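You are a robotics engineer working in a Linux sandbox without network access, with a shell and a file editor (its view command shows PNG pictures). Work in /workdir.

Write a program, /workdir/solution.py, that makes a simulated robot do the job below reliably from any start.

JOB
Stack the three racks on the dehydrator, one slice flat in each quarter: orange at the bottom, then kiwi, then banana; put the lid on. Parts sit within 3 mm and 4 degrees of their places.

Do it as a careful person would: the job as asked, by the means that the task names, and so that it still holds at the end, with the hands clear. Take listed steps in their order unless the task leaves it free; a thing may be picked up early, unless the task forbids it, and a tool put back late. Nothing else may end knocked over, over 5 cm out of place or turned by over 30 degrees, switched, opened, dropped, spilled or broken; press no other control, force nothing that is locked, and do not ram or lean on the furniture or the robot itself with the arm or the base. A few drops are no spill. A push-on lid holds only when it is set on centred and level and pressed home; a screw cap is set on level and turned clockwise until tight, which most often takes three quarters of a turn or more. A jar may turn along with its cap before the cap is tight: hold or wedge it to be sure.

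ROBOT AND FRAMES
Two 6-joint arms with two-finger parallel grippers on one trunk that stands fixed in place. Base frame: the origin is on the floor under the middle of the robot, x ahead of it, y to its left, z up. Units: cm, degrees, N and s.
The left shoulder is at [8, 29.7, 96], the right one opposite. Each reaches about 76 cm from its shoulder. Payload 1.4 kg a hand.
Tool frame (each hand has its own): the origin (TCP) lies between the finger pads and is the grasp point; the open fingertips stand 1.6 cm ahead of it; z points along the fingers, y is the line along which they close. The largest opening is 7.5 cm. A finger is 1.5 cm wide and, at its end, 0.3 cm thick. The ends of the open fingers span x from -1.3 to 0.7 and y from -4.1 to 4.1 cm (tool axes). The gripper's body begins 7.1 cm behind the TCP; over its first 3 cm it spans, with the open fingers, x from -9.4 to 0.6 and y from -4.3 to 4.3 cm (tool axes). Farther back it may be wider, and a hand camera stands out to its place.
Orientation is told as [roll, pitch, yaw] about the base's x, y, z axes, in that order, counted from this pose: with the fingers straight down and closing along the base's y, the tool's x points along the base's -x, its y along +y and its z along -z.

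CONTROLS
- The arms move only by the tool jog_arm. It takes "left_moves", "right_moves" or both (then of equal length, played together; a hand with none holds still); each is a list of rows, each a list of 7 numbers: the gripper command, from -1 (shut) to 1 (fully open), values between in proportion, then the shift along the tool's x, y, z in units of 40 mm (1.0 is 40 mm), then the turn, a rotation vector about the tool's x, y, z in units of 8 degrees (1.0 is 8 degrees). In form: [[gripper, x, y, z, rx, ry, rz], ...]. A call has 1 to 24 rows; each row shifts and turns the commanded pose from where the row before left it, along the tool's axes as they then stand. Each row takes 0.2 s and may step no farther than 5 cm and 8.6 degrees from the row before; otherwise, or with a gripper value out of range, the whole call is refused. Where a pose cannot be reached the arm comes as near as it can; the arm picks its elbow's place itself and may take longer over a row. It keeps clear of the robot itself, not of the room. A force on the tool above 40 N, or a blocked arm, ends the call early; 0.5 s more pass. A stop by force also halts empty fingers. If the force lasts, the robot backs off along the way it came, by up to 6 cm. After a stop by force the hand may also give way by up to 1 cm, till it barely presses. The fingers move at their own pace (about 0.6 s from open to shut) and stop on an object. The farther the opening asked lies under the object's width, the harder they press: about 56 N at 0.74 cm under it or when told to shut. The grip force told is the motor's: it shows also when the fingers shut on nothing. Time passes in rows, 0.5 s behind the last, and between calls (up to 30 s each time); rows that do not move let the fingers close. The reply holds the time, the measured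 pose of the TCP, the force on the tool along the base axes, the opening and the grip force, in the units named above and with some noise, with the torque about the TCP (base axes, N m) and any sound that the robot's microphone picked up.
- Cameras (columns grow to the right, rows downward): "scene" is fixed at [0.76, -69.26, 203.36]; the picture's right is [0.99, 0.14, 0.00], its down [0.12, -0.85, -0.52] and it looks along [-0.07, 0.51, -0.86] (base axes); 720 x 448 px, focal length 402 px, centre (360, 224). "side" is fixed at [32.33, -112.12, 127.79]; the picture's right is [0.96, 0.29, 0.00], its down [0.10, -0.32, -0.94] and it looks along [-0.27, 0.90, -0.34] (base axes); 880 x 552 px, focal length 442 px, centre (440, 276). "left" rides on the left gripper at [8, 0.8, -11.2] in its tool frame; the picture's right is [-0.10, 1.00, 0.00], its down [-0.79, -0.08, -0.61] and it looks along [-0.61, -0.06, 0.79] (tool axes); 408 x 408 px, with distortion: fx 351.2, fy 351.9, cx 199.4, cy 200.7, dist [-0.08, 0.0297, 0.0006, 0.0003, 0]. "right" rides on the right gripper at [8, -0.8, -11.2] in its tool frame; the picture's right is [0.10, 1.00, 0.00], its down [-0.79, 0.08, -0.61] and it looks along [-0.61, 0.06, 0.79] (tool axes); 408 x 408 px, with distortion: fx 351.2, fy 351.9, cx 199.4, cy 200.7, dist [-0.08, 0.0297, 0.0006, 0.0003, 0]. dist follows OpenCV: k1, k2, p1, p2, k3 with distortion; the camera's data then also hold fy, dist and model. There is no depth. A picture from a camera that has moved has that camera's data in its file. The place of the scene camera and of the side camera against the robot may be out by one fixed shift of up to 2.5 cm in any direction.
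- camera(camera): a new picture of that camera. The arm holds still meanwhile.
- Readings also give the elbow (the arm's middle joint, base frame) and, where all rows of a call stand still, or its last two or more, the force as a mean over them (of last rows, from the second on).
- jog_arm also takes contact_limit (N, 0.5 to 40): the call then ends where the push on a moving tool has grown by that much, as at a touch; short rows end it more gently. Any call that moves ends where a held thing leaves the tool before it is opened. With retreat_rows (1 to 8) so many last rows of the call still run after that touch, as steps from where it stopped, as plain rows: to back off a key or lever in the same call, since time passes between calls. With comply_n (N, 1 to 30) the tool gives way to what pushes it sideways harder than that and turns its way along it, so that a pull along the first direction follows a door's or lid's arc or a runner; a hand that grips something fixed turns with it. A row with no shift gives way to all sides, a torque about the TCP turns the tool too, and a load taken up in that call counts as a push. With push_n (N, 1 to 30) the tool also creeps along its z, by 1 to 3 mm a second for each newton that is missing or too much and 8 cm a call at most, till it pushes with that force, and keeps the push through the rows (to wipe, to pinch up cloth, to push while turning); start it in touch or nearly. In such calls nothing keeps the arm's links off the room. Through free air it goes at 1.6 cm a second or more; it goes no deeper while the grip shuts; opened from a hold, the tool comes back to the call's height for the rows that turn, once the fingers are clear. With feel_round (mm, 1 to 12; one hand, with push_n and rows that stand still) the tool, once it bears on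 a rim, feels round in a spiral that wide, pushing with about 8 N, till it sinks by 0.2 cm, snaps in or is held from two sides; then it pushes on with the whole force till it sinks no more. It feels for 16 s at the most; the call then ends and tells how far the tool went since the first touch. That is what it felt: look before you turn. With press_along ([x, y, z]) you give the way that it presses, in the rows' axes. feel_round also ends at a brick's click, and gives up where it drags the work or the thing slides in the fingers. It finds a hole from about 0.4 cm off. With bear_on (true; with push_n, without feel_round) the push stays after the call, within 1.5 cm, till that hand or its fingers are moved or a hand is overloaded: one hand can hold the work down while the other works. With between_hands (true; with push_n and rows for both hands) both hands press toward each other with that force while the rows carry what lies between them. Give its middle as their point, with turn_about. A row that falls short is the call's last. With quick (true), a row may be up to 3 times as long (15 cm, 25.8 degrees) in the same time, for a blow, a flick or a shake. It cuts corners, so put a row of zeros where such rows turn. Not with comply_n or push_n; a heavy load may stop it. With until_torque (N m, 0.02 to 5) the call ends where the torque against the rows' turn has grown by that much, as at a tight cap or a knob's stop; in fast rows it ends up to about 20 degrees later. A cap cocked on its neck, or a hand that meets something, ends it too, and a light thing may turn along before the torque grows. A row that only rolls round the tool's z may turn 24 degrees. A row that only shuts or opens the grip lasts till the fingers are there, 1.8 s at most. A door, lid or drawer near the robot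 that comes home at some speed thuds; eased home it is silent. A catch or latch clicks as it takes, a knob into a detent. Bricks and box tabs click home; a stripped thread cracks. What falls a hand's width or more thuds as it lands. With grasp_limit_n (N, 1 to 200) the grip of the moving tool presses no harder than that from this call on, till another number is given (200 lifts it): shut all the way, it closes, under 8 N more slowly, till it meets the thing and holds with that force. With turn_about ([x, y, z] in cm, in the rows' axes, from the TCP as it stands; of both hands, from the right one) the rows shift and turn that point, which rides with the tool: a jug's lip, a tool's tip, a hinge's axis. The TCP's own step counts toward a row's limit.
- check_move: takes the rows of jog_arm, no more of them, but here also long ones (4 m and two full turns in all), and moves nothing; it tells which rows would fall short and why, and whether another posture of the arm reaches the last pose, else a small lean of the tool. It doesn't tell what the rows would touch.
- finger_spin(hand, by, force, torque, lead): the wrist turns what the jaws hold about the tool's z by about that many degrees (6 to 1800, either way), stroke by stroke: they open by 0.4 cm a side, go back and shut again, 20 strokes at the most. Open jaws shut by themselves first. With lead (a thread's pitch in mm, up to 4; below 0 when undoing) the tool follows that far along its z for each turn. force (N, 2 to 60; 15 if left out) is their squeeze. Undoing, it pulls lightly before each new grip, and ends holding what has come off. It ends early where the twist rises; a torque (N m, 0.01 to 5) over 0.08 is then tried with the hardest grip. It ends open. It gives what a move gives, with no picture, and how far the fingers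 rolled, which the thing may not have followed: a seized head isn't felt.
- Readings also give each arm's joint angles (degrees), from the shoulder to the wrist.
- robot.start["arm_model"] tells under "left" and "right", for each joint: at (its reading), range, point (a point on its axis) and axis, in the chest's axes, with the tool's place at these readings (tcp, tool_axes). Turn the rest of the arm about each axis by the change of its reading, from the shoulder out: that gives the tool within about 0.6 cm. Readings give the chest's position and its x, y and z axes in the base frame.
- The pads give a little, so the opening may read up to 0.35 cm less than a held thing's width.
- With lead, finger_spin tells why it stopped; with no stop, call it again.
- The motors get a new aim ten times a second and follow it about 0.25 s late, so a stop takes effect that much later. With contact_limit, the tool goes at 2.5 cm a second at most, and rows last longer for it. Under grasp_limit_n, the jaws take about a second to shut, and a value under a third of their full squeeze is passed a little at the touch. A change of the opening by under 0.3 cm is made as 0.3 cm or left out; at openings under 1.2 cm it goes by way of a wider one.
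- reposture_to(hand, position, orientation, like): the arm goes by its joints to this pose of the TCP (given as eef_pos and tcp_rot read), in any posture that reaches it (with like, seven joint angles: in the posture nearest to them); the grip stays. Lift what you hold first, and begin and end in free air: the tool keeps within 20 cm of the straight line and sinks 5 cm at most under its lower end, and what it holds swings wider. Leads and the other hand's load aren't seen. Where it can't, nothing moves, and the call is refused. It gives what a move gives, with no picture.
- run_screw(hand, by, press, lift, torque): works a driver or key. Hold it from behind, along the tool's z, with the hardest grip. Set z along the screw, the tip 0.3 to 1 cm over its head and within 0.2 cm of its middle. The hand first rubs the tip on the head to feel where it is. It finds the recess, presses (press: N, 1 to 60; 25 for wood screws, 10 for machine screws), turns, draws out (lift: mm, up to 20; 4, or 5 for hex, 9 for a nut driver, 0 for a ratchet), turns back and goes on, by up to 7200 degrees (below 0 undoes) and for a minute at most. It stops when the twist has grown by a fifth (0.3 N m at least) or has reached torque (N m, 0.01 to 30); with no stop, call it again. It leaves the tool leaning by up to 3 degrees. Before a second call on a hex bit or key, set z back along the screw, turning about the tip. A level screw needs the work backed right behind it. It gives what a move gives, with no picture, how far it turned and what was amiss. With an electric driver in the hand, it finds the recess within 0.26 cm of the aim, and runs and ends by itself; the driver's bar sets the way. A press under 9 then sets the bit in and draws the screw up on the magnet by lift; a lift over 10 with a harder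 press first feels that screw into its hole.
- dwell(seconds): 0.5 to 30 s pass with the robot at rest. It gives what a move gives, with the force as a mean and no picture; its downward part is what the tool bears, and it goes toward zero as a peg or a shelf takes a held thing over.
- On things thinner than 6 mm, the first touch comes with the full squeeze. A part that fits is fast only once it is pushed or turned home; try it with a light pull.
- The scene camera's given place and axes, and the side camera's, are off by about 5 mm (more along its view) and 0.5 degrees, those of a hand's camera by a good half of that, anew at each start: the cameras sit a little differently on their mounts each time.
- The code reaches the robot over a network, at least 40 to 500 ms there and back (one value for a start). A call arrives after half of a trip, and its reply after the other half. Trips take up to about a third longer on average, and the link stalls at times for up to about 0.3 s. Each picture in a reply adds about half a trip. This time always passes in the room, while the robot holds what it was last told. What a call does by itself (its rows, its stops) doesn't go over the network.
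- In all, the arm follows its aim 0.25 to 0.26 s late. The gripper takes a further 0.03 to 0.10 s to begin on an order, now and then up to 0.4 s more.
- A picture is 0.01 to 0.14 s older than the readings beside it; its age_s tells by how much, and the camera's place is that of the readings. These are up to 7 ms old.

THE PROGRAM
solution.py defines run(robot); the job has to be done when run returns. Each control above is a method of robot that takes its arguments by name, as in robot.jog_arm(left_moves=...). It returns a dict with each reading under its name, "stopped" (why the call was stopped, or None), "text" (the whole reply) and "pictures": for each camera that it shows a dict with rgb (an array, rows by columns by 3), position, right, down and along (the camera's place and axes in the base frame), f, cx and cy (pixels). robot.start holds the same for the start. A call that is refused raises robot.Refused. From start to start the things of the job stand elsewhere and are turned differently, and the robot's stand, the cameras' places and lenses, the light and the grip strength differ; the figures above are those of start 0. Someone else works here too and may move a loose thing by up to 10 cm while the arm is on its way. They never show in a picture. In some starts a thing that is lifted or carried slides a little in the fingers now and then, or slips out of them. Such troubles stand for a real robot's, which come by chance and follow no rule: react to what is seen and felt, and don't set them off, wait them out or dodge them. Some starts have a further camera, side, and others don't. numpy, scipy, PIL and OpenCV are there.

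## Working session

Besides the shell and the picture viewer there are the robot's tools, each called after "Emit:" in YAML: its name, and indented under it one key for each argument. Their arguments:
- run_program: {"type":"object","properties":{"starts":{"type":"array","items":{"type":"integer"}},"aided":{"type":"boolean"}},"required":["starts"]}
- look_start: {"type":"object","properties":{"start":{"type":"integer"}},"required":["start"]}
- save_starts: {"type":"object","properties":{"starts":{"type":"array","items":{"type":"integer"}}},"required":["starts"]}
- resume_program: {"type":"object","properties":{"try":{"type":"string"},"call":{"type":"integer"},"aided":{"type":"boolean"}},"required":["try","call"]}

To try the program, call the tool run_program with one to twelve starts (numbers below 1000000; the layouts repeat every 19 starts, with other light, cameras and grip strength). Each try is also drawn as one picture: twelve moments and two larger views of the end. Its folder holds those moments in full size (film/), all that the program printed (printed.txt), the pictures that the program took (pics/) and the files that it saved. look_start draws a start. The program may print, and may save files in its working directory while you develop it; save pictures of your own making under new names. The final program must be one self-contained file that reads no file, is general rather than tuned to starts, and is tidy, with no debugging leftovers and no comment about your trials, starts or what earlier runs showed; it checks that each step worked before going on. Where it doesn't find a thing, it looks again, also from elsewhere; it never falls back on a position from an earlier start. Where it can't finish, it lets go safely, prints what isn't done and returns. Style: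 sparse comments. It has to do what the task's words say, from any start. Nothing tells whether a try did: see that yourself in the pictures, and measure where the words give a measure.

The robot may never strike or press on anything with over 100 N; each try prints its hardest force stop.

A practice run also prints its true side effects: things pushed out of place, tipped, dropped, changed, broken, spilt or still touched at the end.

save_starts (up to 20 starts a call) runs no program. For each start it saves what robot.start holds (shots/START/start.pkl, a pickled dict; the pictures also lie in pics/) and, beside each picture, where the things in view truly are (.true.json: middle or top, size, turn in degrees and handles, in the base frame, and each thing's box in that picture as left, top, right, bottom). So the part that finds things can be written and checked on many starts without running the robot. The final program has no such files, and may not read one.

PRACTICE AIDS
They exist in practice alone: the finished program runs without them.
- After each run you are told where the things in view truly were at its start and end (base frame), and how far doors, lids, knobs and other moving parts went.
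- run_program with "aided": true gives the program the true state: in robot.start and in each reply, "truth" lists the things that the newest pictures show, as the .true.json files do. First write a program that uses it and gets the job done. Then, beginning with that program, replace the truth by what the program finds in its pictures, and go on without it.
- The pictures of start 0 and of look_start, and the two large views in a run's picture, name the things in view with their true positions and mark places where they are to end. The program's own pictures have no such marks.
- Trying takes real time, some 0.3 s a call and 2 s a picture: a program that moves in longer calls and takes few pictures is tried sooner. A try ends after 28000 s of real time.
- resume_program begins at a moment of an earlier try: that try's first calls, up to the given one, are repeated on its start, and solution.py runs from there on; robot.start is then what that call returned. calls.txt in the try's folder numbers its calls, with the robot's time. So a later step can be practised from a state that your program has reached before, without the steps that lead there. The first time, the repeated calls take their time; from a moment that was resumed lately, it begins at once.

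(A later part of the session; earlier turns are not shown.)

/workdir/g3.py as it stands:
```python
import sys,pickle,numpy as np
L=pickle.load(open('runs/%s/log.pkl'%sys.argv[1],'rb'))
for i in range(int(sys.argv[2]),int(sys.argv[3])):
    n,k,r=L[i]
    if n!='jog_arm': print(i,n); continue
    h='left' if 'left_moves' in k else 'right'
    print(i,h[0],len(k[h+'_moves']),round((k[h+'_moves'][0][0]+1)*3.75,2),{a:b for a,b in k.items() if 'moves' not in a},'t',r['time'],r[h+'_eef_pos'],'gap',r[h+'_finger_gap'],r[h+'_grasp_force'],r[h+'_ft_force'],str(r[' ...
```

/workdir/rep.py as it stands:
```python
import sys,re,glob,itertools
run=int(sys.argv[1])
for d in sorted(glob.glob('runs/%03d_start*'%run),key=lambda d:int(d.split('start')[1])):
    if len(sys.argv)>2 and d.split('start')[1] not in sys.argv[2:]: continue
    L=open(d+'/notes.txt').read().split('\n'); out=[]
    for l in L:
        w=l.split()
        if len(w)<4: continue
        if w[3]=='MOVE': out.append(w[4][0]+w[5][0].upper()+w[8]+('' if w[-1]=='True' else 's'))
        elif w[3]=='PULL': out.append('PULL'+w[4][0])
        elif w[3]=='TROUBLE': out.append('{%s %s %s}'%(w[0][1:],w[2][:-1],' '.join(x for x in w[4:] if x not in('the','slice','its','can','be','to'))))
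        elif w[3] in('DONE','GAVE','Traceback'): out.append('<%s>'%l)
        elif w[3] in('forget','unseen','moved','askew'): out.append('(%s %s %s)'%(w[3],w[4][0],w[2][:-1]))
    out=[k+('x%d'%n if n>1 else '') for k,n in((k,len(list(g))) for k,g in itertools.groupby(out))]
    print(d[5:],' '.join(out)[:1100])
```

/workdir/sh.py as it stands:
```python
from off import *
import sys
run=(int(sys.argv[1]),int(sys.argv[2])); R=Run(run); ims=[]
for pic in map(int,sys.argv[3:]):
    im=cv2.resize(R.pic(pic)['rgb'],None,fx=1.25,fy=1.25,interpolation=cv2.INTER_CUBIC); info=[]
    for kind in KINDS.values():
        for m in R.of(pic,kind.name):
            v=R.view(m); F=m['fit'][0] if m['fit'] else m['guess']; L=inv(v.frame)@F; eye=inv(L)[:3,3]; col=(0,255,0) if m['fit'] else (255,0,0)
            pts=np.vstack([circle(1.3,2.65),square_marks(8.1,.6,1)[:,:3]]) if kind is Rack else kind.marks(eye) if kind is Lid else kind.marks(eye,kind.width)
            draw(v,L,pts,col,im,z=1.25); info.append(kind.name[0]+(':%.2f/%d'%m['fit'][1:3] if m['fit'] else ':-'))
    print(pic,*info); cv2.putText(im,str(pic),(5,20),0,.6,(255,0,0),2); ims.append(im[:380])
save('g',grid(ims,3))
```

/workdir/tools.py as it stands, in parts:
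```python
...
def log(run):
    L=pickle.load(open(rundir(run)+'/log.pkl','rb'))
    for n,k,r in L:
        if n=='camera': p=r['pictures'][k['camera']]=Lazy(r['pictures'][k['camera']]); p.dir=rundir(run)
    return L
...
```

Emit:
run_program:
  starts: [3,4,6,10,12,17,18,1,2,5,8,11]
  aided: true

```text
start 3: the program ran to its end; ended at 915 s after 436 calls; force stops 0; side effects: none; picture: runs/027_start3/film.png
truly, at the start (base frame, cm): dehydrator base middle [55.7, 9.7, 78.2], turned 179.0 degrees; drying rack middle [48.6, 34.1, 76.0], turned -99.0 degrees; orange slice middle [56.1, -8.2, 75.0], turned 90.0 degrees; orange slice middle [56.1, -15.6, 75.0], turned 140.0 degrees; orange slice middle [56.1, -23.0, 75.0], turned -170.0 degrees; orange slice middle [56.1, -30.4, 75.0], turned -120.0 degrees; drying rack middle [72.0, 34.9, 76.0], turned 167.0 degrees; kiwi slice middle [49.1, -8.2, 75.0], turned 90.0 degrees; kiwi slice middle [49.1, -15.6, 75.0], turned 140.0 degrees; kiwi slice middle [49.1, -23.0, 75.0], turned -170.0 degrees; kiwi slice middle [49.1, -30.4, 75.0], turned -120.0 degrees; drying rack middle [53.5, 60.7, 76.0], turned 144.0 degrees; banana slice middle [43.1, -8.2, 75.1], turned 90.0 degrees; banana slice middle [43.1, -15.6, 75.1], turned 140.0 degrees; banana slice middle [43.1, -23.0, 75.1], turned -170.0 degrees; banana slice middle [41.0, -31.9, 75.1], turned 151.0 degrees
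truly, at the end (base frame, cm): dehydrator base middle [46.6, 9.4, 78.2], turned -179.0 degrees; drying rack middle [46.7, 9.5, 83.8], turned -179.0 degrees; orange slice middle [51.1, 13.9, 82.7], turned 80.0 degrees; orange slice middle [42.1, 13.8, 82.7], turned 151.0 degrees; orange slice middle [42.5, 4.8, 82.7], turned -139.0 degrees; orange slice middle [51.0, 5.2, 82.7], turned -5.0 degrees; drying rack middle [72.0, 34.9, 76.0], turned 167.0 degrees; kiwi slice middle [42.4, 5.2, 86.0], turned 15.0 degrees; kiwi slice middle [49.2, -15.5, 75.0], turned 135.0 degrees; kiwi slice middle [49.1, -23.0, 75.0], turned -170.0 degrees; kiwi slice middle [42.3, 14.0, 86.0], turned -52.0 degrees; drying rack middle [46.7, 9.5, 87.1], turned 91.0 degrees; banana slice middle [43.1, -8.2, 75.1], turned 90.0 degrees; banana slice middle [43.1, -15.6, 75.1], turned 140.0 degrees; banana slice middle [43.1, -23.0, 75.1], turned -170.0 degrees; banana slice middle [41.0, -31.9, 75.1], turned 151.0 degrees
gave up the kiwi lies elsewhere

start 4: the program ran to its end; ended at 880 s after 458 calls; force stops 0; side effects: none; picture: runs/027_start4/film.png
truly, at the start (base frame, cm): dehydrator base middle [49.3, 18.4, 78.2], turned -115.0 degrees; drying rack middle [57.2, 41.3, 76.0], turned -120.0 degrees; orange slice middle [43.7, 2.5, 75.0], turned 58.0 degrees; orange slice middle [39.8, -3.8, 75.0], turned 108.0 degrees; orange slice middle [35.9, -10.1, 75.0], turned 158.0 degrees; orange slice middle [32.0, -16.4, 75.0], turned -152.0 degrees; drying rack middle [77.0, 28.9, 76.0], turned 140.0 degrees; kiwi slice middle [37.7, 6.2, 75.0], turned 58.0 degrees; kiwi slice middle [33.8, -0.1, 75.0], turned 108.0 degrees; kiwi slice middle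 [29.9, -6.4, 75.0], turned 158.0 degrees; kiwi slice middle [26.1, -12.7, 75.0], turned -152.0 degrees; drying rack middle [75.2, 57.7, 76.0], turned -53.0 degrees; banana slice middle [30.7, 9.6, 75.1], turned -147.0 degrees; banana slice middle [28.7, 3.1, 75.1], turned 108.0 degrees; banana slice middle [24.8, -3.2, 75.1], turned 158.0 degrees; banana slice middle [21.0, -9.5, 75.1], turned -152.0 degrees
truly, at the end (base frame, cm): dehydrator base middle [49.3, 18.4, 78.2], turned -115.0 degrees; drying rack middle [49.4, 18.3, 83.8], turned -115.0 degrees; orange slice middle [47.3, 24.2, 82.7], turned -177.0 degrees; orange slice middle [51.5, 12.5, 82.7], turned 148.0 degrees; orange slice middle [55.1, 20.3, 82.7], turned -52.0 degrees; drying rack middle [49.4, 18.3, 90.4], turned 155.0 degrees; kiwi slice middle [43.6, 16.2, 86.0], turned 148.0 degrees; kiwi slice middle [55.1, 20.5, 86.0], turned 169.0 degrees; kiwi slice middle [47.3, 24.1, 86.0], turned -147.0 degrees; kiwi slice middle [51.5, 12.4, 86.0], turned -142.0 degrees; drying rack middle [49.4, 18.2, 87.1], turned -115.0 degrees; banana slice middle [47.0, 24.0, 89.4], turned -112.0 degrees; banana slice middle [51.4, 12.6, 89.4], turned 134.0 degrees; banana slice middle [55.1, 20.4, 89.4], turned -152.0 degrees; banana slice middle [21.0, -9.5, 75.1], turned -152.0 degrees; dehydrator lid middle [55.9, -28.3, 75.9], turned 133.0 degrees
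gave up the right hand fell short

start 6: the program ran to its end; ended at 1012 s after 582 calls; force stops 0; side effects: none; picture: runs/027_start6/film.png
truly, at the start (base frame, cm): dehydrator base middle [53.6, 19.1, 78.2], turned -82.0 degrees; drying rack middle [47.8, 40.6, 76.0], turned -86.0 degrees; orange slice middle [57.2, 1.4, 75.0], turned 92.0 degrees; orange slice middle [57.5, -6.0, 75.0], turned 142.0 degrees; orange slice middle [57.7, -13.3, 75.0], turned -168.0 degrees; orange slice middle [58.0, -20.7, 75.0], turned -118.0 degrees; drying rack middle [72.1, 43.9, 76.0], turned 17.0 degrees; kiwi slice middle [50.2, 1.2, 75.0], turned 92.0 degrees; kiwi slice middle [50.5, -6.2, 75.0], turned 142.0 degrees; kiwi slice middle [50.7, -13.6, 75.0], turned -168.0 degrees; kiwi slice middle [51.0, -21.0, 75.0], turned -118.0 degrees; drying rack middle [46.9, 62.8, 76.0], turned -101.0 degrees; banana slice middle [44.2, 1.0, 75.1], turned 92.0 degrees; banana slice middle [44.5, -6.4, 75.1], turned 142.0 degrees; banana slice middle [44.7, -13.8, 75.1], turned -168.0 degrees; banana slice middle [45.0, -21.2, 75.1], turned -118.0 degrees
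truly, at the end (base frame, cm): dehydrator base middle [53.6, 19.1, 78.2], turned -82.0 degrees; drying rack middle [53.7, 19.2, 87.1], turned -172.0 degrees; orange slice middle [58.4, 15.4, 82.7], turned 53.0 degrees; orange slice middle [57.3, 23.9, 82.7], turned -135.0 degrees; orange slice middle [49.9, 14.2, 82.7], turned -168.0 degrees; orange slice middle [48.7, 22.9, 82.7], turned -87.0 degrees; drying rack middle [53.6, 19.1, 90.4], turned 8.0 degrees; kiwi slice middle [48.7, 23.0, 86.0], turned 149.0 degrees; kiwi slice middle [50.0, 14.3, 86.0], turned 170.0 degrees; kiwi slice middle [58.5, 15.3, 86.0], turned -152.0 degrees; kiwi slice middle [57.3, 24.0, 86.0], turned -73.0 degrees; drying rack middle [53.7, 19.1, 83.8], turned -172.0 degrees; banana slice middle [48.8, 22.9, 89.4], turned 130.0 degrees; banana slice middle [49.9, 14.2, 89.4], turned 160.0 degrees; banana slice middle [57.4, 24.0, 89.4], turned -120.0 degrees; banana slice middle [58.5, 15.3, 89.4], turned -85.0 degrees

start 10: the program ran to its end; ended at 1101 s after 543 calls; force stops 0; side effects: none; picture: runs/027_start10/film.png
truly, at the start (base frame, cm): dehydrator base middle [55.4, 7.8, 78.2], turned -81.0 degrees; drying rack middle [49.2, 34.2, 76.0], turned -96.0 degrees; orange slice middle [55.2, -9.3, 75.0], turned 87.0 degrees; orange slice middle [54.8, -16.6, 75.0], turned 137.0 degrees; orange slice middle [54.4, -24.0, 75.0], turned -173.0 degrees; orange slice middle [54.0, -31.4, 75.0], turned -123.0 degrees; drying rack middle [72.2, 32.1, 76.0], turned -88.0 degrees; kiwi slice middle [48.3, -8.9, 75.0], turned 87.0 degrees; kiwi slice middle [47.8, -16.2, 75.0], turned 137.0 degrees; kiwi slice middle [47.4, -23.6, 75.0], turned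 -173.0 degrees; kiwi slice middle [47.0, -31.0, 75.0], turned -123.0 degrees; drying rack middle [52.2, 58.2, 76.0], turned -134.0 degrees; banana slice middle [42.3, -8.5, 75.1], turned 87.0 degrees; banana slice middle [39.6, -17.8, 75.1], turned 58.0 degrees; banana slice middle [41.4, -23.3, 75.1], turned -173.0 degrees; banana slice middle [40.5, -28.5, 75.1], turned -97.0 degrees
truly, at the end (base frame, cm): dehydrator base middle [55.4, 7.8, 78.2], turned -81.0 degrees; drying rack middle [55.5, 7.8, 87.1], turned -171.0 degrees; orange slice middle [60.4, 4.4, 82.7], turned 56.0 degrees; orange slice middle [50.6, 11.5, 82.7], turned 136.0 degrees; orange slice middle [52.0, 2.9, 82.7], turned 157.0 degrees; orange slice middle [59.2, 13.0, 82.7], turned -16.0 degrees; drying rack middle [55.6, 7.8, 90.4], turned -81.0 degrees; kiwi slice middle [59.2, 12.8, 86.0], turned 126.0 degrees; kiwi slice middle [60.6, 4.1, 86.0], turned 165.0 degrees; kiwi slice middle [50.4, 11.4, 86.0], turned -159.0 degrees; kiwi slice middle [51.8, 2.8, 86.0], turned -169.0 degrees; drying rack middle [55.5, 7.9, 83.8], turned -171.0 degrees; banana slice middle [50.6, 11.4, 89.4], turned 146.0 degrees; banana slice middle [59.2, 12.8, 89.4], turned 82.0 degrees; banana slice middle [60.5, 4.1, 89.4], turned -149.0 degrees; banana slice middle [52.0, 2.8, 89.4], turned -93.0 degrees

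start 12: the program ran to its end; ended at 1431 s after 815 calls; force stops 0; side effects: none; picture: runs/027_start12/film.png
truly, at the start (base frame, cm): dehydrator base middle [56.8, 2.7, 78.2], turned -93.0 degrees; drying rack middle [55.1, 24.4, 76.0], turned -89.0 degrees; orange slice middle [57.9, -15.3, 75.0], turned 89.0 degrees; orange slice middle [57.8, -22.7, 75.0], turned 139.0 degrees; orange slice middle [57.6, -30.1, 75.0], turned -171.0 degrees; orange slice middle [57.5, -37.5, 75.0], turned -121.0 degrees; drying rack middle [77.0, 26.1, 76.0], turned -97.0 degrees; kiwi slice middle [50.9, -15.1, 75.0], turned 89.0 degrees; kiwi slice middle [50.8, -22.5, 75.0], turned 139.0 degrees; kiwi slice middle [50.6, -29.9, 75.0], turned -171.0 degrees; kiwi slice middle [50.5, -37.3, 75.0], turned -121.0 degrees; drying rack middle [56.1, 48.6, 76.0], turned 91.0 degrees; banana slice middle [42.7, -17.5, 75.1], turned -107.0 degrees; banana slice middle [42.6, -23.7, 75.1], turned 151.0 degrees; banana slice middle [44.6, -29.8, 75.1], turned -171.0 degrees; banana slice middle [44.5, -37.2, 75.1], turned -121.0 degrees
truly, at the end (base frame, cm): dehydrator base middle [54.2, 2.6, 78.2], turned -93.0 degrees; drying rack middle [54.1, 2.6, 83.8], turned -93.0 degrees; orange slice middle [58.7, 6.7, 82.7], turned 107.0 degrees; orange slice middle [49.8, 7.3, 82.7], turned 131.0 degrees; orange slice middle [58.3, -2.0, 82.7], turned 178.0 degrees; orange slice middle [49.5, -1.6, 82.7], turned -104.0 degrees; drying rack middle [53.9, 2.6, 90.4], turned -93.0 degrees; kiwi slice middle [58.6, 6.8, 86.0], turned 99.0 degrees; kiwi slice middle [49.4, -1.4, 86.0], turned 115.0 degrees; kiwi slice middle [58.0, -1.9, 86.0], turned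 -179.0 degrees; kiwi slice middle [49.8, 7.2, 86.0], turned -88.0 degrees; drying rack middle [54.0, 2.6, 87.1], turned -3.0 degrees; banana slice middle [58.5, 6.8, 89.4], turned -36.0 degrees; banana slice middle [49.7, 7.1, 89.4], turned 149.0 degrees; banana slice middle [57.9, -1.8, 89.4], turned -170.0 degrees; banana slice middle [49.2, -1.4, 89.4], turned -114.0 degrees

start 17: the program ran to its end; ended at 1218 s after 681 calls; force stops 0; side effects: none; picture: runs/027_start17/film.png
truly, at the start (base frame, cm): dehydrator base middle [53.8, 21.7, 78.2], turned -106.0 degrees; drying rack middle [53.9, 42.9, 76.0], turned -101.0 degrees; orange slice middle [57.9, 4.8, 75.0], turned 81.0 degrees; orange slice middle [56.7, -2.5, 75.0], turned 131.0 degrees; orange slice middle [55.5, -9.8, 75.0], turned -179.0 degrees; orange slice middle [54.4, -17.1, 75.0], turned -129.0 degrees; drying rack middle [77.8, 41.2, 76.0], turned -92.0 degrees; kiwi slice middle [51.0, 5.9, 75.0], turned 81.0 degrees; kiwi slice middle [49.8, -1.4, 75.0], turned 131.0 degrees; kiwi slice middle [48.6, -8.7, 75.0], turned -179.0 degrees; kiwi slice middle [47.5, -16.0, 75.0], turned -129.0 degrees; drying rack middle [64.1, 73.0, 76.0], turned -47.0 degrees; banana slice middle [45.0, 6.9, 75.1], turned 81.0 degrees; banana slice middle [41.5, -1.5, 75.1], turned 93.0 degrees; banana slice middle [42.0, -9.5, 75.1], turned 158.0 degrees; banana slice middle [39.6, -16.5, 75.1], turned -108.0 degrees
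truly, at the end (base frame, cm): dehydrator base middle [53.8, 21.7, 78.2], turned -106.0 degrees; drying rack middle [53.8, 21.6, 83.8], turned -106.0 degrees; orange slice middle [59.2, 24.5, 82.7], turned -111.0 degrees; orange slice middle [48.3, 18.8, 82.7], turned -150.0 degrees; drying rack middle [53.8, 21.7, 90.4], turned -106.0 degrees; kiwi slice middle [50.8, 27.2, 86.0], turned 104.0 degrees; kiwi slice middle [48.4, 18.7, 86.0], turned 134.0 degrees; kiwi slice middle [56.9, 16.3, 86.0], turned -160.0 degrees; kiwi slice middle [59.2, 24.6, 86.0], turned -65.0 degrees; drying rack middle [53.8, 21.7, 87.1], turned -106.0 degrees; banana slice middle [50.8, 27.4, 89.4], turned 109.0 degrees; banana slice middle [48.4, 18.7, 89.4], turned 85.0 degrees; banana slice middle [56.7, 16.3, 89.4], turned 175.0 degrees; banana slice middle [39.6, -16.5, 75.1], turned -108.0 degrees; dehydrator lid middle [78.7, -18.8, 75.9], turned 50.0 degrees
gave up no banana slice can be brought to its quarter

start 18: the program ran to its end; ended at 1062 s after 584 calls; force stops 0; side effects: none; picture: runs/027_start18/film.png
truly, at the start (base frame, cm): dehydrator base middle [53.6, 16.9, 78.2], turned -93.0 degrees; drying rack middle [52.0, 42.2, 76.0], turned -86.0 degrees; orange slice middle [58.5, 1.6, 75.0], turned 87.0 degrees; orange slice middle [58.1, -5.7, 75.0], turned 137.0 degrees; orange slice middle [57.6, -13.1, 75.0], turned -173.0 degrees; orange slice middle [57.2, -20.5, 75.0], turned -123.0 degrees; drying rack middle [73.9, 40.2, 76.0], turned 175.0 degrees; kiwi slice middle [51.5, 2.1, 75.0], turned 87.0 degrees; kiwi slice middle [51.1, -5.3, 75.0], turned 137.0 degrees; kiwi slice middle [50.6, -12.7, 75.0], turned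 -173.0 degrees; kiwi slice middle [50.2, -20.1, 75.0], turned -123.0 degrees; drying rack middle [52.4, 64.5, 76.0], turned 176.0 degrees; banana slice middle [45.5, 2.4, 75.1], turned 87.0 degrees; banana slice middle [45.1, -5.0, 75.1], turned 137.0 degrees; banana slice middle [44.7, -12.4, 75.1], turned -173.0 degrees; banana slice middle [44.2, -19.7, 75.1], turned -123.0 degrees
truly, at the end (base frame, cm): dehydrator base middle [53.6, 16.9, 78.2], turned -93.0 degrees; drying rack middle [53.7, 16.9, 83.8], turned 177.0 degrees; orange slice middle [57.8, 12.4, 82.7], turned 46.0 degrees; orange slice middle [58.2, 20.8, 82.7], turned -139.0 degrees; orange slice middle [49.5, 21.5, 82.7], turned -144.0 degrees; orange slice middle [48.9, 12.8, 82.7], turned -144.0 degrees; drying rack middle [53.6, 16.9, 90.4], turned 87.0 degrees; kiwi slice middle [49.5, 21.6, 86.0], turned 104.0 degrees; kiwi slice middle [57.8, 12.4, 86.0], turned 139.0 degrees; kiwi slice middle [58.4, 21.1, 86.0], turned -106.0 degrees; kiwi slice middle [49.1, 12.9, 86.0], turned -124.0 degrees; drying rack middle [53.7, 16.9, 87.1], turned 87.0 degrees; banana slice middle [49.5, 21.7, 89.4], turned 124.0 degrees; banana slice middle [48.9, 12.7, 89.4], turned 151.0 degrees; banana slice middle [58.4, 21.1, 89.4], turned -126.0 degrees; banana slice middle [57.9, 12.3, 89.4], turned -91.0 degrees

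start 1: the program ran to its end; ended at 1022 s after 556 calls; force stops 0; side effects: none; picture: runs/027_start1/film.png
truly, at the start (base frame, cm): dehydrator base middle [50.6, 27.7, 78.2], turned -89.0 degrees; drying rack middle [48.6, 51.5, 76.0], turned -94.0 degrees; orange slice middle [56.1, 9.2, 75.0], turned 87.0 degrees; orange slice middle [55.8, 1.8, 75.0], turned 137.0 degrees; orange slice middle [55.4, -5.6, 75.0], turned -173.0 degrees; orange slice middle [55.0, -13.0, 75.0], turned -123.0 degrees; drying rack middle [72.8, 58.5, 76.0], turned -177.0 degrees; kiwi slice middle [49.1, 9.6, 75.0], turned 87.0 degrees; kiwi slice middle [48.8, 2.2, 75.0], turned 137.0 degrees; kiwi slice middle [48.4, -5.2, 75.0], turned -173.0 degrees; kiwi slice middle [48.0, -12.6, 75.0], turned -123.0 degrees; drying rack middle [49.1, 74.2, 76.0], turned -15.0 degrees; banana slice middle [43.2, 9.9, 75.1], turned 87.0 degrees; banana slice middle [42.8, 2.5, 75.1], turned 137.0 degrees; banana slice middle [42.4, -4.9, 75.1], turned -173.0 degrees; banana slice middle [42.0, -12.3, 75.1], turned -123.0 degrees
truly, at the end (base frame, cm): dehydrator base middle [50.6, 27.7, 78.2], turned -89.0 degrees; drying rack middle [50.7, 27.7, 83.8], turned -90.0 degrees; orange slice middle [46.2, 32.0, 82.7], turned -162.0 degrees; orange slice middle [55.1, 23.5, 82.7], turned -177.0 degrees; orange slice middle [55.0, 32.0, 82.7], turned -23.0 degrees; drying rack middle [50.7, 27.8, 90.4], turned -180.0 degrees; kiwi slice middle [46.3, 32.1, 86.0], turned 83.0 degrees; kiwi slice middle [55.2, 23.5, 86.0], turned 128.0 degrees; kiwi slice middle [46.3, 23.3, 86.0], turned -142.0 degrees; kiwi slice middle [55.1, 32.1, 86.0], turned -43.0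 degrees; drying rack middle [50.8, 27.7, 87.1], turned -89.0 degrees; banana slice middle [55.2, 32.0, 89.4], turned 109.0 degrees; banana slice middle [46.4, 31.9, 89.4], turned 168.0 degrees; banana slice middle [46.3, 23.4, 89.4], turned -142.0 degrees; banana slice middle [55.1, 23.4, 89.4], turned -83.0 degrees; dehydrator lid middle [50.6, 27.7, 93.6], turned 90.0 degrees

start 2: the program ran to its end; ended at 710 s after 408 calls; force stops 0; side effects: none; picture: runs/027_start2/film.png
truly, at the start (base frame, cm): dehydrator base middle [38.4, 40.6, 78.2], turned -48.0 degrees; drying rack middle [21.3, 57.2, 76.0], turned -62.0 degrees; orange slice middle [50.5, 27.2, 75.0], turned 122.0 degrees; orange slice middle [54.4, 20.9, 75.0], turned 172.0 degrees; orange slice middle [58.3, 14.6, 75.0], turned -138.0 degrees; orange slice middle [62.1, 8.3, 75.0], turned -88.0 degrees; drying rack middle [40.4, 68.1, 76.0], turned 39.0 degrees; kiwi slice middle [44.6, 23.5, 75.0], turned 122.0 degrees; kiwi slice middle [48.4, 17.2, 75.0], turned 172.0 degrees; kiwi slice middle [52.3, 10.9, 75.0], turned -138.0 degrees; kiwi slice middle [56.2, 4.6, 75.0], turned -88.0 degrees; drying rack middle [10.2, 79.5, 76.0], turned 106.0 degrees; banana slice middle [39.4, 20.4, 75.1], turned 122.0 degrees; banana slice middle [43.3, 14.1, 75.1], turned 172.0 degrees; banana slice middle [47.2, 7.8, 75.1], turned -138.0 degrees; banana slice middle [51.1, 1.5, 75.1], turned -88.0 degrees
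truly, at the end (base frame, cm): dehydrator base middle [38.4, 40.6, 78.2], turned -48.0 degrees; drying rack middle [38.4, 40.6, 87.1], turned -138.0 degrees; orange slice middle [32.3, 41.0, 82.7], turned 129.0 degrees; orange slice middle [38.8, 46.6, 82.7], turned -91.0 degrees; orange slice middle [38.1, 34.5, 82.7], turned -121.0 degrees; orange slice middle [44.8, 40.4, 82.7], turned -71.0 degrees; drying rack middle [38.4, 40.6, 90.4], turned -47.0 degrees; kiwi slice middle [38.7, 46.8, 86.0], turned -136.0 degrees; kiwi slice middle [32.3, 41.0, 86.0], turned -166.0 degrees; kiwi slice middle [38.2, 34.5, 86.0], turned -101.0 degrees; kiwi slice middle [44.6, 40.4, 86.0], turned -51.0 degrees; drying rack middle [38.5, 40.6, 83.8], turned 42.0 degrees; banana slice middle [44.5, 40.4, 89.4], turned 160.0 degrees; banana slice middle [32.3, 40.9, 89.4], turned -141.0 degrees; banana slice middle [38.6, 46.8, 89.4], turned -90.0 degrees; banana slice middle [38.1, 34.4, 89.4], turned -60.0 degrees

start 5: the program ran to its end; ended at 752 s after 417 calls; force stops 0; side effects: none; picture: runs/027_start5/film.png
truly, at the start (base frame, cm): dehydrator base middle [44.5, 38.1, 78.2], turned -112.0 degrees; drying rack middle [46.8, 61.3, 76.0], turned -99.0 degrees; orange slice middle [45.8, 20.4, 75.0], turned 79.0 degrees; orange slice middle [44.4, 13.2, 75.0], turned 129.0 degrees; orange slice middle [43.0, 5.9, 75.0], turned 179.0 degrees; orange slice middle [50.8, -6.6, 74.5], turned 113.0 degrees; drying rack middle [70.3, 64.1, 76.0], turned 12.0 degrees; kiwi slice middle [38.9, 21.8, 75.0], turned 79.0 degrees; kiwi slice middle [37.5, 14.5, 75.0], turned 129.0 degrees; kiwi slice middle [36.1, 7.2, 75.0], turned 179.0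 degrees; kiwi slice middle [34.7, 0.0, 75.0], turned -131.0 degrees; drying rack middle [48.8, 84.8, 76.0], turned -169.0 degrees; banana slice middle [33.1, 22.9, 75.1], turned 79.0 degrees; banana slice middle [31.7, 15.6, 75.1], turned 129.0 degrees; banana slice middle [30.2, 8.4, 75.1], turned 179.0 degrees; banana slice middle [28.8, 1.1, 75.1], turned -131.0 degrees
truly, at the end (base frame, cm): dehydrator base middle [44.5, 38.1, 78.2], turned -112.0 degrees; drying rack middle [44.5, 38.1, 83.8], turned -112.0 degrees; orange slice middle [46.9, 32.4, 82.7], turned 147.0 degrees; orange slice middle [38.8, 35.7, 82.7], turned -178.0 degrees; orange slice middle [42.1, 43.8, 82.7], turned -134.0 degrees; orange slice middle [50.1, 40.4, 82.7], turned 175.0 degrees; drying rack middle [44.6, 38.1, 87.1], turned -22.0 degrees; kiwi slice middle [38.9, 35.7, 86.0], turned 157.0 degrees; kiwi slice middle [46.9, 32.4, 86.0], turned 177.0 degrees; kiwi slice middle [42.2, 43.9, 86.0], turned -114.0 degrees; kiwi slice middle [50.3, 40.6, 86.0], turned -49.0 degrees; drying rack middle [44.5, 38.1, 90.4], turned 158.0 degrees; banana slice middle [38.9, 35.7, 89.4], turned 101.0 degrees; banana slice middle [50.4, 40.5, 89.4], turned 171.0 degrees; banana slice middle [42.2, 43.8, 89.4], turned -118.0 degrees; banana slice middle [46.9, 32.4, 89.4], turned -73.0 degrees

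start 8: the program ran to its end; ended at 796 s after 404 calls; force stops 0; side effects: none; picture: runs/027_start8/film.png
truly, at the start (base frame, cm): dehydrator base middle [40.3, 38.2, 78.2], turned -96.0 degrees; drying rack middle [42.1, 60.9, 76.0], turned -106.0 degrees; orange slice middle [47.8, 19.5, 75.0], turned 83.0 degrees; orange slice middle [46.9, 12.2, 75.0], turned 133.0 degrees; orange slice middle [46.0, 4.9, 75.0], turned -177.0 degrees; orange slice middle [45.1, -2.5, 75.0], turned -127.0 degrees; drying rack middle [64.8, 57.6, 76.0], turned -105.0 degrees; kiwi slice middle [40.8, 20.4, 75.0], turned 83.0 degrees; kiwi slice middle [39.9, 13.1, 75.0], turned 133.0 degrees; kiwi slice middle [39.0, 5.7, 75.0], turned -177.0 degrees; kiwi slice middle [38.1, -1.6, 75.0], turned -127.0 degrees; drying rack middle [52.8, 88.7, 76.0], turned 146.0 degrees; banana slice middle [34.9, 21.1, 75.1], turned 83.0 degrees; banana slice middle [34.0, 13.8, 75.1], turned 133.0 degrees; banana slice middle [31.2, 8.8, 75.1], turned -100.0 degrees; banana slice middle [32.2, -0.9, 75.1], turned -127.0 degrees
truly, at the end (base frame, cm): dehydrator base middle [40.3, 38.2, 78.2], turned -96.0 degrees; drying rack middle [40.3, 38.2, 83.8], turned -97.0 degrees; orange slice middle [45.2, 42.1, 82.7], turned 72.0 degrees; orange slice middle [35.4, 34.4, 82.7], turned -148.0 degrees; orange slice middle [36.5, 43.1, 82.7], turned -123.0 degrees; orange slice middle [44.2, 33.5, 82.7], turned -118.0 degrees; drying rack middle [40.4, 38.3, 87.1], turned -97.0 degrees; kiwi slice middle [35.6, 34.4, 86.0], turned 161.0 degrees; kiwi slice middle [44.1, 33.4, 86.0], turned 118.0 degrees; kiwi slice middle [36.5, 43.1, 86.0], turned -123.0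 degrees; kiwi slice middle [45.2, 42.2, 86.0], turned -38.0 degrees; drying rack middle [40.4, 38.3, 90.4], turned 83.0 degrees; banana slice middle [45.2, 42.1, 89.4], turned 122.0 degrees; banana slice middle [44.2, 33.3, 89.4], turned 167.0 degrees; banana slice middle [35.5, 34.3, 89.4], turned -91.0 degrees; banana slice middle [36.5, 43.1, 89.4], turned -63.0 degrees

start 11: the program ran to its end; ended at 862 s after 484 calls; force stops 0; side effects: none; picture: runs/027_start11/film.png
truly, at the start (base frame, cm): dehydrator base middle [35.7, 37.0, 78.2], turned -103.0 degrees; drying rack middle [35.6, 61.0, 76.0], turned -93.0 degrees; orange slice middle [39.1, 20.3, 75.0], turned 83.0 degrees; orange slice middle [38.2, 12.9, 75.0], turned 133.0 degrees; orange slice middle [37.3, 5.6, 75.0], turned -177.0 degrees; orange slice middle [36.4, -1.8, 75.0], turned -127.0 degrees; drying rack middle [59.7, 62.8, 76.0], turned -81.0 degrees; kiwi slice middle [32.1, 21.1, 75.0], turned 83.0 degrees; kiwi slice middle [31.2, 13.8, 75.0], turned 133.0 degrees; kiwi slice middle [30.3, 6.4, 75.0], turned -177.0 degrees; kiwi slice middle [29.4, -0.9, 75.0], turned -127.0 degrees; drying rack middle [39.6, 82.0, 76.0], turned -4.0 degrees; banana slice middle [24.5, 20.7, 75.1], turned -177.0 degrees; banana slice middle [25.3, 14.5, 75.1], turned 133.0 degrees; banana slice middle [24.4, 7.2, 75.1], turned -177.0 degrees; banana slice middle [23.5, -0.2, 75.1], turned -127.0 degrees
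truly, at the end (base frame, cm): dehydrator base middle [35.7, 37.0, 78.2], turned -103.0 degrees; drying rack middle [35.8, 37.0, 83.8], turned -103.0 degrees; orange slice middle [30.5, 33.7, 82.7], turned 165.0 degrees; orange slice middle [32.4, 42.3, 82.7], turned 180.0 degrees; orange slice middle [39.1, 31.6, 82.7], turned 156.0 degrees; orange slice middle [40.8, 40.4, 82.7], turned -35.0 degrees; drying rack middle [35.8, 37.0, 90.4], turned -103.0 degrees; kiwi slice middle [41.1, 40.4, 86.0], turned 151.0 degrees; kiwi slice middle [32.4, 42.3, 86.0], turned -160.0 degrees; kiwi slice middle [30.5, 33.7, 86.0], turned -105.0 degrees; kiwi slice middle [39.1, 31.8, 86.0], turned -120.0 degrees; drying rack middle [35.8, 37.1, 87.1], turned -13.0 degrees; banana slice middle [32.4, 42.3, 89.4], turned -122.0 degrees; banana slice middle [30.5, 33.7, 89.4], turned -170.0 degrees; banana slice middle [38.9, 31.8, 89.4], turned -120.0 degrees; banana slice middle [40.9, 40.3, 89.4], turned -39.0 degrees
```

```bash
cd /workdir; python3 rep.py 27 | cut -c1-800; python3 fin.py 27 | sed 's/t0//g' | cut -c1-260
```

```text
027_start1 rL12 oL32 oL24 oL36 oL24 oL0 oL32 rL28 kL24 kL4 kL24 kL32 PULLr rL24 bL12x2 bL20 bL24 bL20x2 PULLl lR48s lL16 <[555 1017 p122] DONE>
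027_start2 rL12 oL28x2 oL20 oL0 rL8 kL4 kL28 kL24 kL28 rL16 bL12x3 bL16 lL56s lL16 <[407 708 p98] DONE>
027_start3 (moved d p3) (moved d p24) rL12 oR12 (moved r p30) {85 p30 place for orange has changed} oR12 oR24 oR36 oR32 (moved r p48) oL28x2 rL28 kR28 (moved r p64) {270 p64 place for kiwi has changed} kR28x2 kL36 {339 p77 kiwi lies elsewhere} kL36 {351 p81 kiwi lies elsewhere} kL36 {363 p85 kiwi lies elsewhere} kL36 {375 p89 kiwi lies elsewhere} kL36 {387 p93 kiwi lies elsewhere} kL36 {399 p97 kiwi lies elsewhere} kL36 {411 p101 kiwi lies elsewhere} kL36 {423 p105 kiwi lies elsewhere} kL36 {435 p109 kiwi lies elsewhere} <[435 907 p109] GAVE UP the kiwi lies elsewhere>
027_start4 rL20 oL28x2 oL24 oL0 PULLr rL28 kL28x2 kL24 kL4 PULLr rL28 bL12 bL24 bL28 bL4 {376 p91 left hand fell short} bL12 {385 p92 left hand fell short} bL28 {394 p93 left hand fell short} bL36 {403 p94 left hand fell short} bL8 {411 p95 left hand fell short} bR40 {424 p96 right hand fell short} bR8s {434 p97 right hand fell short} bR4s {444 p98 right hand fell short} bR44s {454 p99 right hand fell short} <[455 871 p99] GAVE UP the right hand fell short>
027_start5 rL16 oL0 oL28 oL20 oL28 {146 p41 left hand met something} oL4 PULLr rL20 kL24 kL12 kL0 kL12 PULLr rL28 bL12x3 bL16 lL28 <[416 749 p98] DONE>
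027_start6 rL20 oL36 oR40s oL32 oR32s oL32 oR32s oL32 rL20 kL28 kL24 kL36 kR20s kL28 kL32 PULLr rL28 bL12 bL20 bL28 bL36 PULLl lR52s lL28 <[581 1007 p124] DONE>
027_start8 rL12 oL0 oL24 oL28x2 rL36 kL24 kL28 kL0 kL28 PULLr rL28 bL12x4 lL28 <[403 793 p95] DONE>
027_start10 rL24 oR28 oR36 oL36 {125 p38 something is too near orange} oR44s oL36 oR16s oL36 rL28 kL36 kR32 kL28 kR36 kL36 rL40 bL24 bR32 bL40 bL32 lR52s lL36 <[541 1094 p114] DONE>
027_start11 rL12 oL28x2 oL24 oL0 oL28 rL32 kL0 kL12 kL28 kL24 rL32 {287 p72 left arm was stopped on way} rL20 bL12x2 bL8 bR32s bL12 lL24 {440 p101 lid did not go down} lL24 <[483 860 p109] DONE>
027_start12 rL28 {63 p25 left arm was stopped on way} rL28 PULLb oR28 oR32 oR40 oL36 {175 p45 orange lies elsewhere} oR48s (unseen a p48) oL32 {218 p53 orange lies elsewhere} oL32 oR36s oR32 rL28 kR28 kR32 kR20s kL40 kR40 kL28 PULLr rL28 bR28 {499 p109 banana lies elsewhere} bR28 bL32 {527 p114 something is too near banana} bR40 bL40 {567 p122 banana lies elsewhere} bR36 bR12s bL36 {624 p133 banana lies elsewhere} bL36 {636 p137 banana lies elsewhere} bL36 bL28 (unseen b p144) lR56s lR36 {752 p158 lid did not go down} lR36 {773 p162 lid lies elsewhere} lR36 <[813 1424 p168] DONE>
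027_start17 rL16 oL32 oL36 oR40s oL32 oR36s oL28x2 PULLr rL28 kL24 kL28 kL24 kL32 kL28 kL24 kL32 kL4 PULLr rL20 {469 p104 left arm has no free way} rL20 {494 p108 left arm has no free way} rL20 {514 p112 left arm has no free way} rL20 {541 p116 left arm has no free way} rL20 {561 p120 left arm has no free way} rL24 bL16 bL28 bL16 {664 p140 no banana brought quarter} {666 p141 no banana brought quarter} {668 p142 no banana brought quarter} {670 p143 no banana brought quarter} {672 p144 no banana brought quarter} {674 p145 no banana brought quarter} {676 p146 no banana brought quarter} {678 p147 no banana brought quarter} {680 p148 no banana brought quarter} <[680 1213 p148] GAVE UP no banana slice can be brought to its quarter>
027_start18 rL16 oL32 oR40s oL32 oR32s oL28 oR36s oL28 oL32 rL28 kL28 kL32 kL28 kR20s kL28 PULLr rL28 bL16 bL12 bL28 bL32 bL16 lR56s lL28 <[583 1056 p124] DONE>
1 R83.8(0,1,-1d,) o2.2/1.4 o1.4/0.6 o1.8/1.1 o1.1/1.8 | R87.1(0,2,0d,) k1.1/1.8 k1.2/1.8 k2.0/0.6 k0.6/2.0 | R90.4(-1,1,-1d,) b2.2/3.4 b2.9/2.8 b0.3/1.6 b0.3/0.4
2 R83.8(1,1,0d,) o0.8/1.1 o1.9/2.0 o1.1/0.9 o1.7/2.5 | R87.1(0,0,0d,) k0.3/0.3 k1.1/1.1 k1.5/1.5 k1.2/1.2 | R90.4(0,0,1d,) b0.9/1.5 b1.2/0.9 b0.2/1.2 b0.8/0.3
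3 R83.8(-1,-1,0d,) o1.1/2.0 o1.4/1.1 o2.7/2.5 o1.6/1.2 | R87.1(-1,-1,0d,) k1.6/2.8 k2.0/3.4
4 R83.8(0,1,0d,) o0.3/1.5 o0.8/1.2 o0.3/1.1 o1.7/2.2 | R87.1(1,2,0d,) k1.2/1.5 k2.2/0.3 k0.8/1.7 k0.3/2.0 | R90.4(0,1,0d,) b3.1/2.9 b1.7/0.3 b1.2/1.2
5 R83.8(0,0,0d,) o0.2/0.2 o0.2/0.2 o0.2/0.2 o1.6/1.6 | R87.1(-0,1,0d,) k0.2/1.0 k1.2/0.2 k1.0/1.6 k0.8/1.3 | R90.4(0,0,0d,) b1.0/1.0 b2.0/2.0 b1.2/1.2 b0.2/0.2
6 R83.8(0,1,0d,) o2.5/1.5 o1.9/1.5 o0.9/0.5 o0.9/0.9 | R87.1(-1,1,0d,) k0.9/1.8 k0.5/1.9 k2.3/0.9 k1.9/0.5 | R90.4(0,0,0d,) b1.6/1.6 b0.5/0.5 b0.9/0.9 b0.9/0.9
8 R83.8(0,0,-1d,) o0.9/0.9 o0.2/1.3 o0.2/1.3 o2.0/1.1 | R87.1(-1,1,-1d,) k1.2/1.5 k1.2/1.0 k1.2/1.3 k1.2/1.3 | R90.4(-1,1,-1d,) b0.8/0.9 b1.2/0.9 b1.9/0.1 b1.2/1.3
10 R83.8(-1,1,0d,) o1.8/2.4 o1.2/2.2 o1.4/2.7 o1.1/2.5 | R87.1(0,1,0d,) k0.6/1.6 k1.1/2.0 k1.0/0.4 k0.6/0.4 | R90.4(0,2,0d,) b0.4/2.2 b0.4/1.6 b1.3/1.1 b0.4/2.4
11 R83.8(-0,1,0d,) o0.5/0.6 o1.3/0.5 o1.5/1.9 o2.8/1.9 | R87.1(-1,1,0d,) k0.5/1.9 k1.3/0.5 k1.3/0.6 k0.5/1.3 | R90.4(-0,1,0d,) b1.3/0.5 b0.5/0.6 b1.9/1.0 b1.5/0.6
12 R83.8(0,-1,0d,) o0.4/1.1 o1.8/2.7 o0.6/0.4 o0.6/1.1 | R87.1(0,-2,0d,) k0.6/2.1 k1.4/2.4 k1.8/3.6 k0.6/2.6 | R90.4(0,-3,0d,) b0.6/3.1 b1.2/3.7 b2.5/4.9 b1.7/4.2
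17 R83.8(1,0,0d,) o0.2/1.2 o2.1/3.0 o1.0/2.0 o2.2/1.3 | R87.1(0,0,0d,) k0.8/0.8 k0.2/0.2 k1.0/1.0 k1.0/1.0 | R90.4(0,0,0d,) b2.8/2.8 b0.2/0.2 b1.0/1.0
18 R83.8(-0,1,0d,) o1.1/1.2 o2.7/2.4 o0.6/0.4 o2.0/1.1 | R87.1(-0,1,0d,) k1.1/1.1 k1.1/1.2 k1.1/2.0 k1.4/1.8 | R90.4(0,0,0d,) b2.0/2.0 b1.1/1.1 b2.0/2.0 b1.6/1.6
```

```bash
cd /workdir && grep -v " ck$" runs/027_start3/notes.txt | awk -F'[[ ]' '$2>=322 && $2<=352' | cut -c1-170; echo; grep -v " ck$" runs/027_start4/notes.txt | awk -F'[[ ]' '$2>=366 && $2<=380' | cut -c1-170; python3 g3.py 027_start4 368 377 | cut -c1-150; python3 - <<'E'
from tools import *
L=log((27,4)); print(L[376][2]['text'][:900])
E
python3 sh.py 27 3 74 75 76 77 78
```

```text
[322 555 p71] at put [ 1.4 -0.8  0.9  0.1  0.2 -0.2] F [-2.5, -2.9, -0.9] T[42.2, 13.7, 86.4] 39 t1
[323 555 p72] low 216 [0.82 1.85 2.34] [0.81 1.68 4.26] [-0.3 -0.8 -0.9 -0.1  0.1  0.1]
[326 558 p73] laid [0.99 1.83 0.25] true (array([4.55, 4.24]), 0, 0.4) 1
[326 558 p73] MOVE kiwi left 5.11 lean 36 [ 49.23 -16.53  75.8 ] to [51.56 12.88 86.8 ] True
[339 599 p77] tray [ 49.93 -20.49  74.2 ] 88.49 [ 1.9 -0.7 -0.   0.   0.   0.5]
[339 599 p77] TROUBLE the kiwi lies elsewhere
[339 599 p77] MOVE kiwi left 5.07 lean 36 [ 49.17 -16.79  75.8 ] to [51.56 12.88 86.8 ] True
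[351 637 p81] tray [ 49.72 -20.59  74.2 ] 88.23 [0.8 1.4 0.  0.  0.  0.2]
[351 637 p81] TROUBLE the kiwi lies elsewhere
[351 637 p81] MOVE kiwi left 5.08 lean 36 [ 49.17 -16.77  75.8 ] to [51.56 12.88 86.8 ] True

[367 694 p90] laid [-0.52  0.66  0.25] true (array([-4.28, -4.31]), 0, 0.4) 1
[367 694 p90] MOVE banana left 6.99 lean 4 [21.4  -9.24 75.9 ] to [44.02 16.53 90.2 ] True
[370 703 p91] seen banana [ 0.   0.   1.2  0.  -0.   0. ] err[5. 1. 2.] t0
[376 710 p91] TROUBLE the left hand fell short
[377 712 p91] MOVE banana left 6.24 lean 12 [21.54 -9.41 75.9 ] to [44.02 16.53 90.2 ] True
[379 715 p92] seen banana [ 0.   0.   0.9 -0.1 -0.  -0. ] err[6. 1. 2.] t0
368 l 24 4.4 {'grasp_limit_n': 200} t 700.9 [20.77, -8.54, 92.22] gap 4.35 0.0 [0.0, -0.7, -0.2] None
369 l 6 4.4 {'grasp_limit_n': 200} t 702.8 [20.75, -8.66, 82.67] gap 4.35 0.1 [-0.9, 1.4, 0.4] None
370 camera
371 l 4 4.4 {'contact_limit': 8} t 705.1 [20.86, -8.91, 80.56] gap 4.35 0.0 [0.4, -0.9, 0.2] None
372 l 2 4.4 {'contact_limit': 8} t 706.0 [20.86, -8.9, 80.55] gap 4.35 0.0 [0.3, 0.3, 0.0] None
373 l 2 4.4 {'contact_limit': 8} t 707.1 [20.91, -8.93, 80.49] gap 4.35 0.0 [-0.5, 1.0, 0.0] None
374 l 2 4.4 {'contact_limit': 8} t 708.3 [20.97, -9.13, 80.44] gap 4.35 0.2 [-1.0, 1.5, 0.8] None
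375 l 2 4.4 {'contact_limit': 8} t 709.4 [20.96, -9.08, 80.42] gap 4.35 0.1 [-0.3, -0.9, 0.3] None
376 l 2 4.4 {'contact_limit': 8} t 710.5 [20.96, -9.08, 80.42] gap 4.35 0.1 [-0.6, -0.3, 0.1] None
time: 710.5
left_eef_pos: [20.96, -9.08, 80.42]
left_tcp_rot: [-1.5, -4.1, -69.7]
left_ft_force: [-0.6, -0.3, 0.1]
left_ft_torque: [0.0, -0.03, 0.02]
left_finger_gap: 4.35
left_grasp_force: 0.1
left_joint angles: [68.5, 46.5, 0.0, 79.4, 50.1, 88.4, -1.1]
left_elbow: [13.69, 10.31, 114.2]
right_eef_pos: [22.96, -50.86, 98.75]
right_tcp_rot: [-2.7, 0.9, -51.0]
right_ft_force: [0.4, 0.0, 0.2]
right_ft_torque: [-0.02, 0.02, 0.02]
right_finger_gap: 7.51
right_grasp_force: 0.1
right_joint angles: [-49.5, 9.7, 0.0, 92.5, 78.7, 92.7, 1.5]
right_elbow: [10.22, -34.9, 121.98]
left joints allow a turn about the tool's z of: [0.0, -120.0]
chest position: [-0.01, -0.0, 95.99]
chest axes: [[1.0, 0.0, 0.0], [0.0, 1.0, 0.0], [0.0, 0.0, 1.0]]
74 k:1.00/48 k:1.00/45 b:1.00/48 b:1.00/30 b:-
75
76
77 k:1.00/48 k:1.00/48 b:1.00/48 b:1.00/48 b:1.00/48 b:1.00/26
78 k:1.00/48 k:1.00/43 b:1.00/48 b:1.00/32 b:-
```

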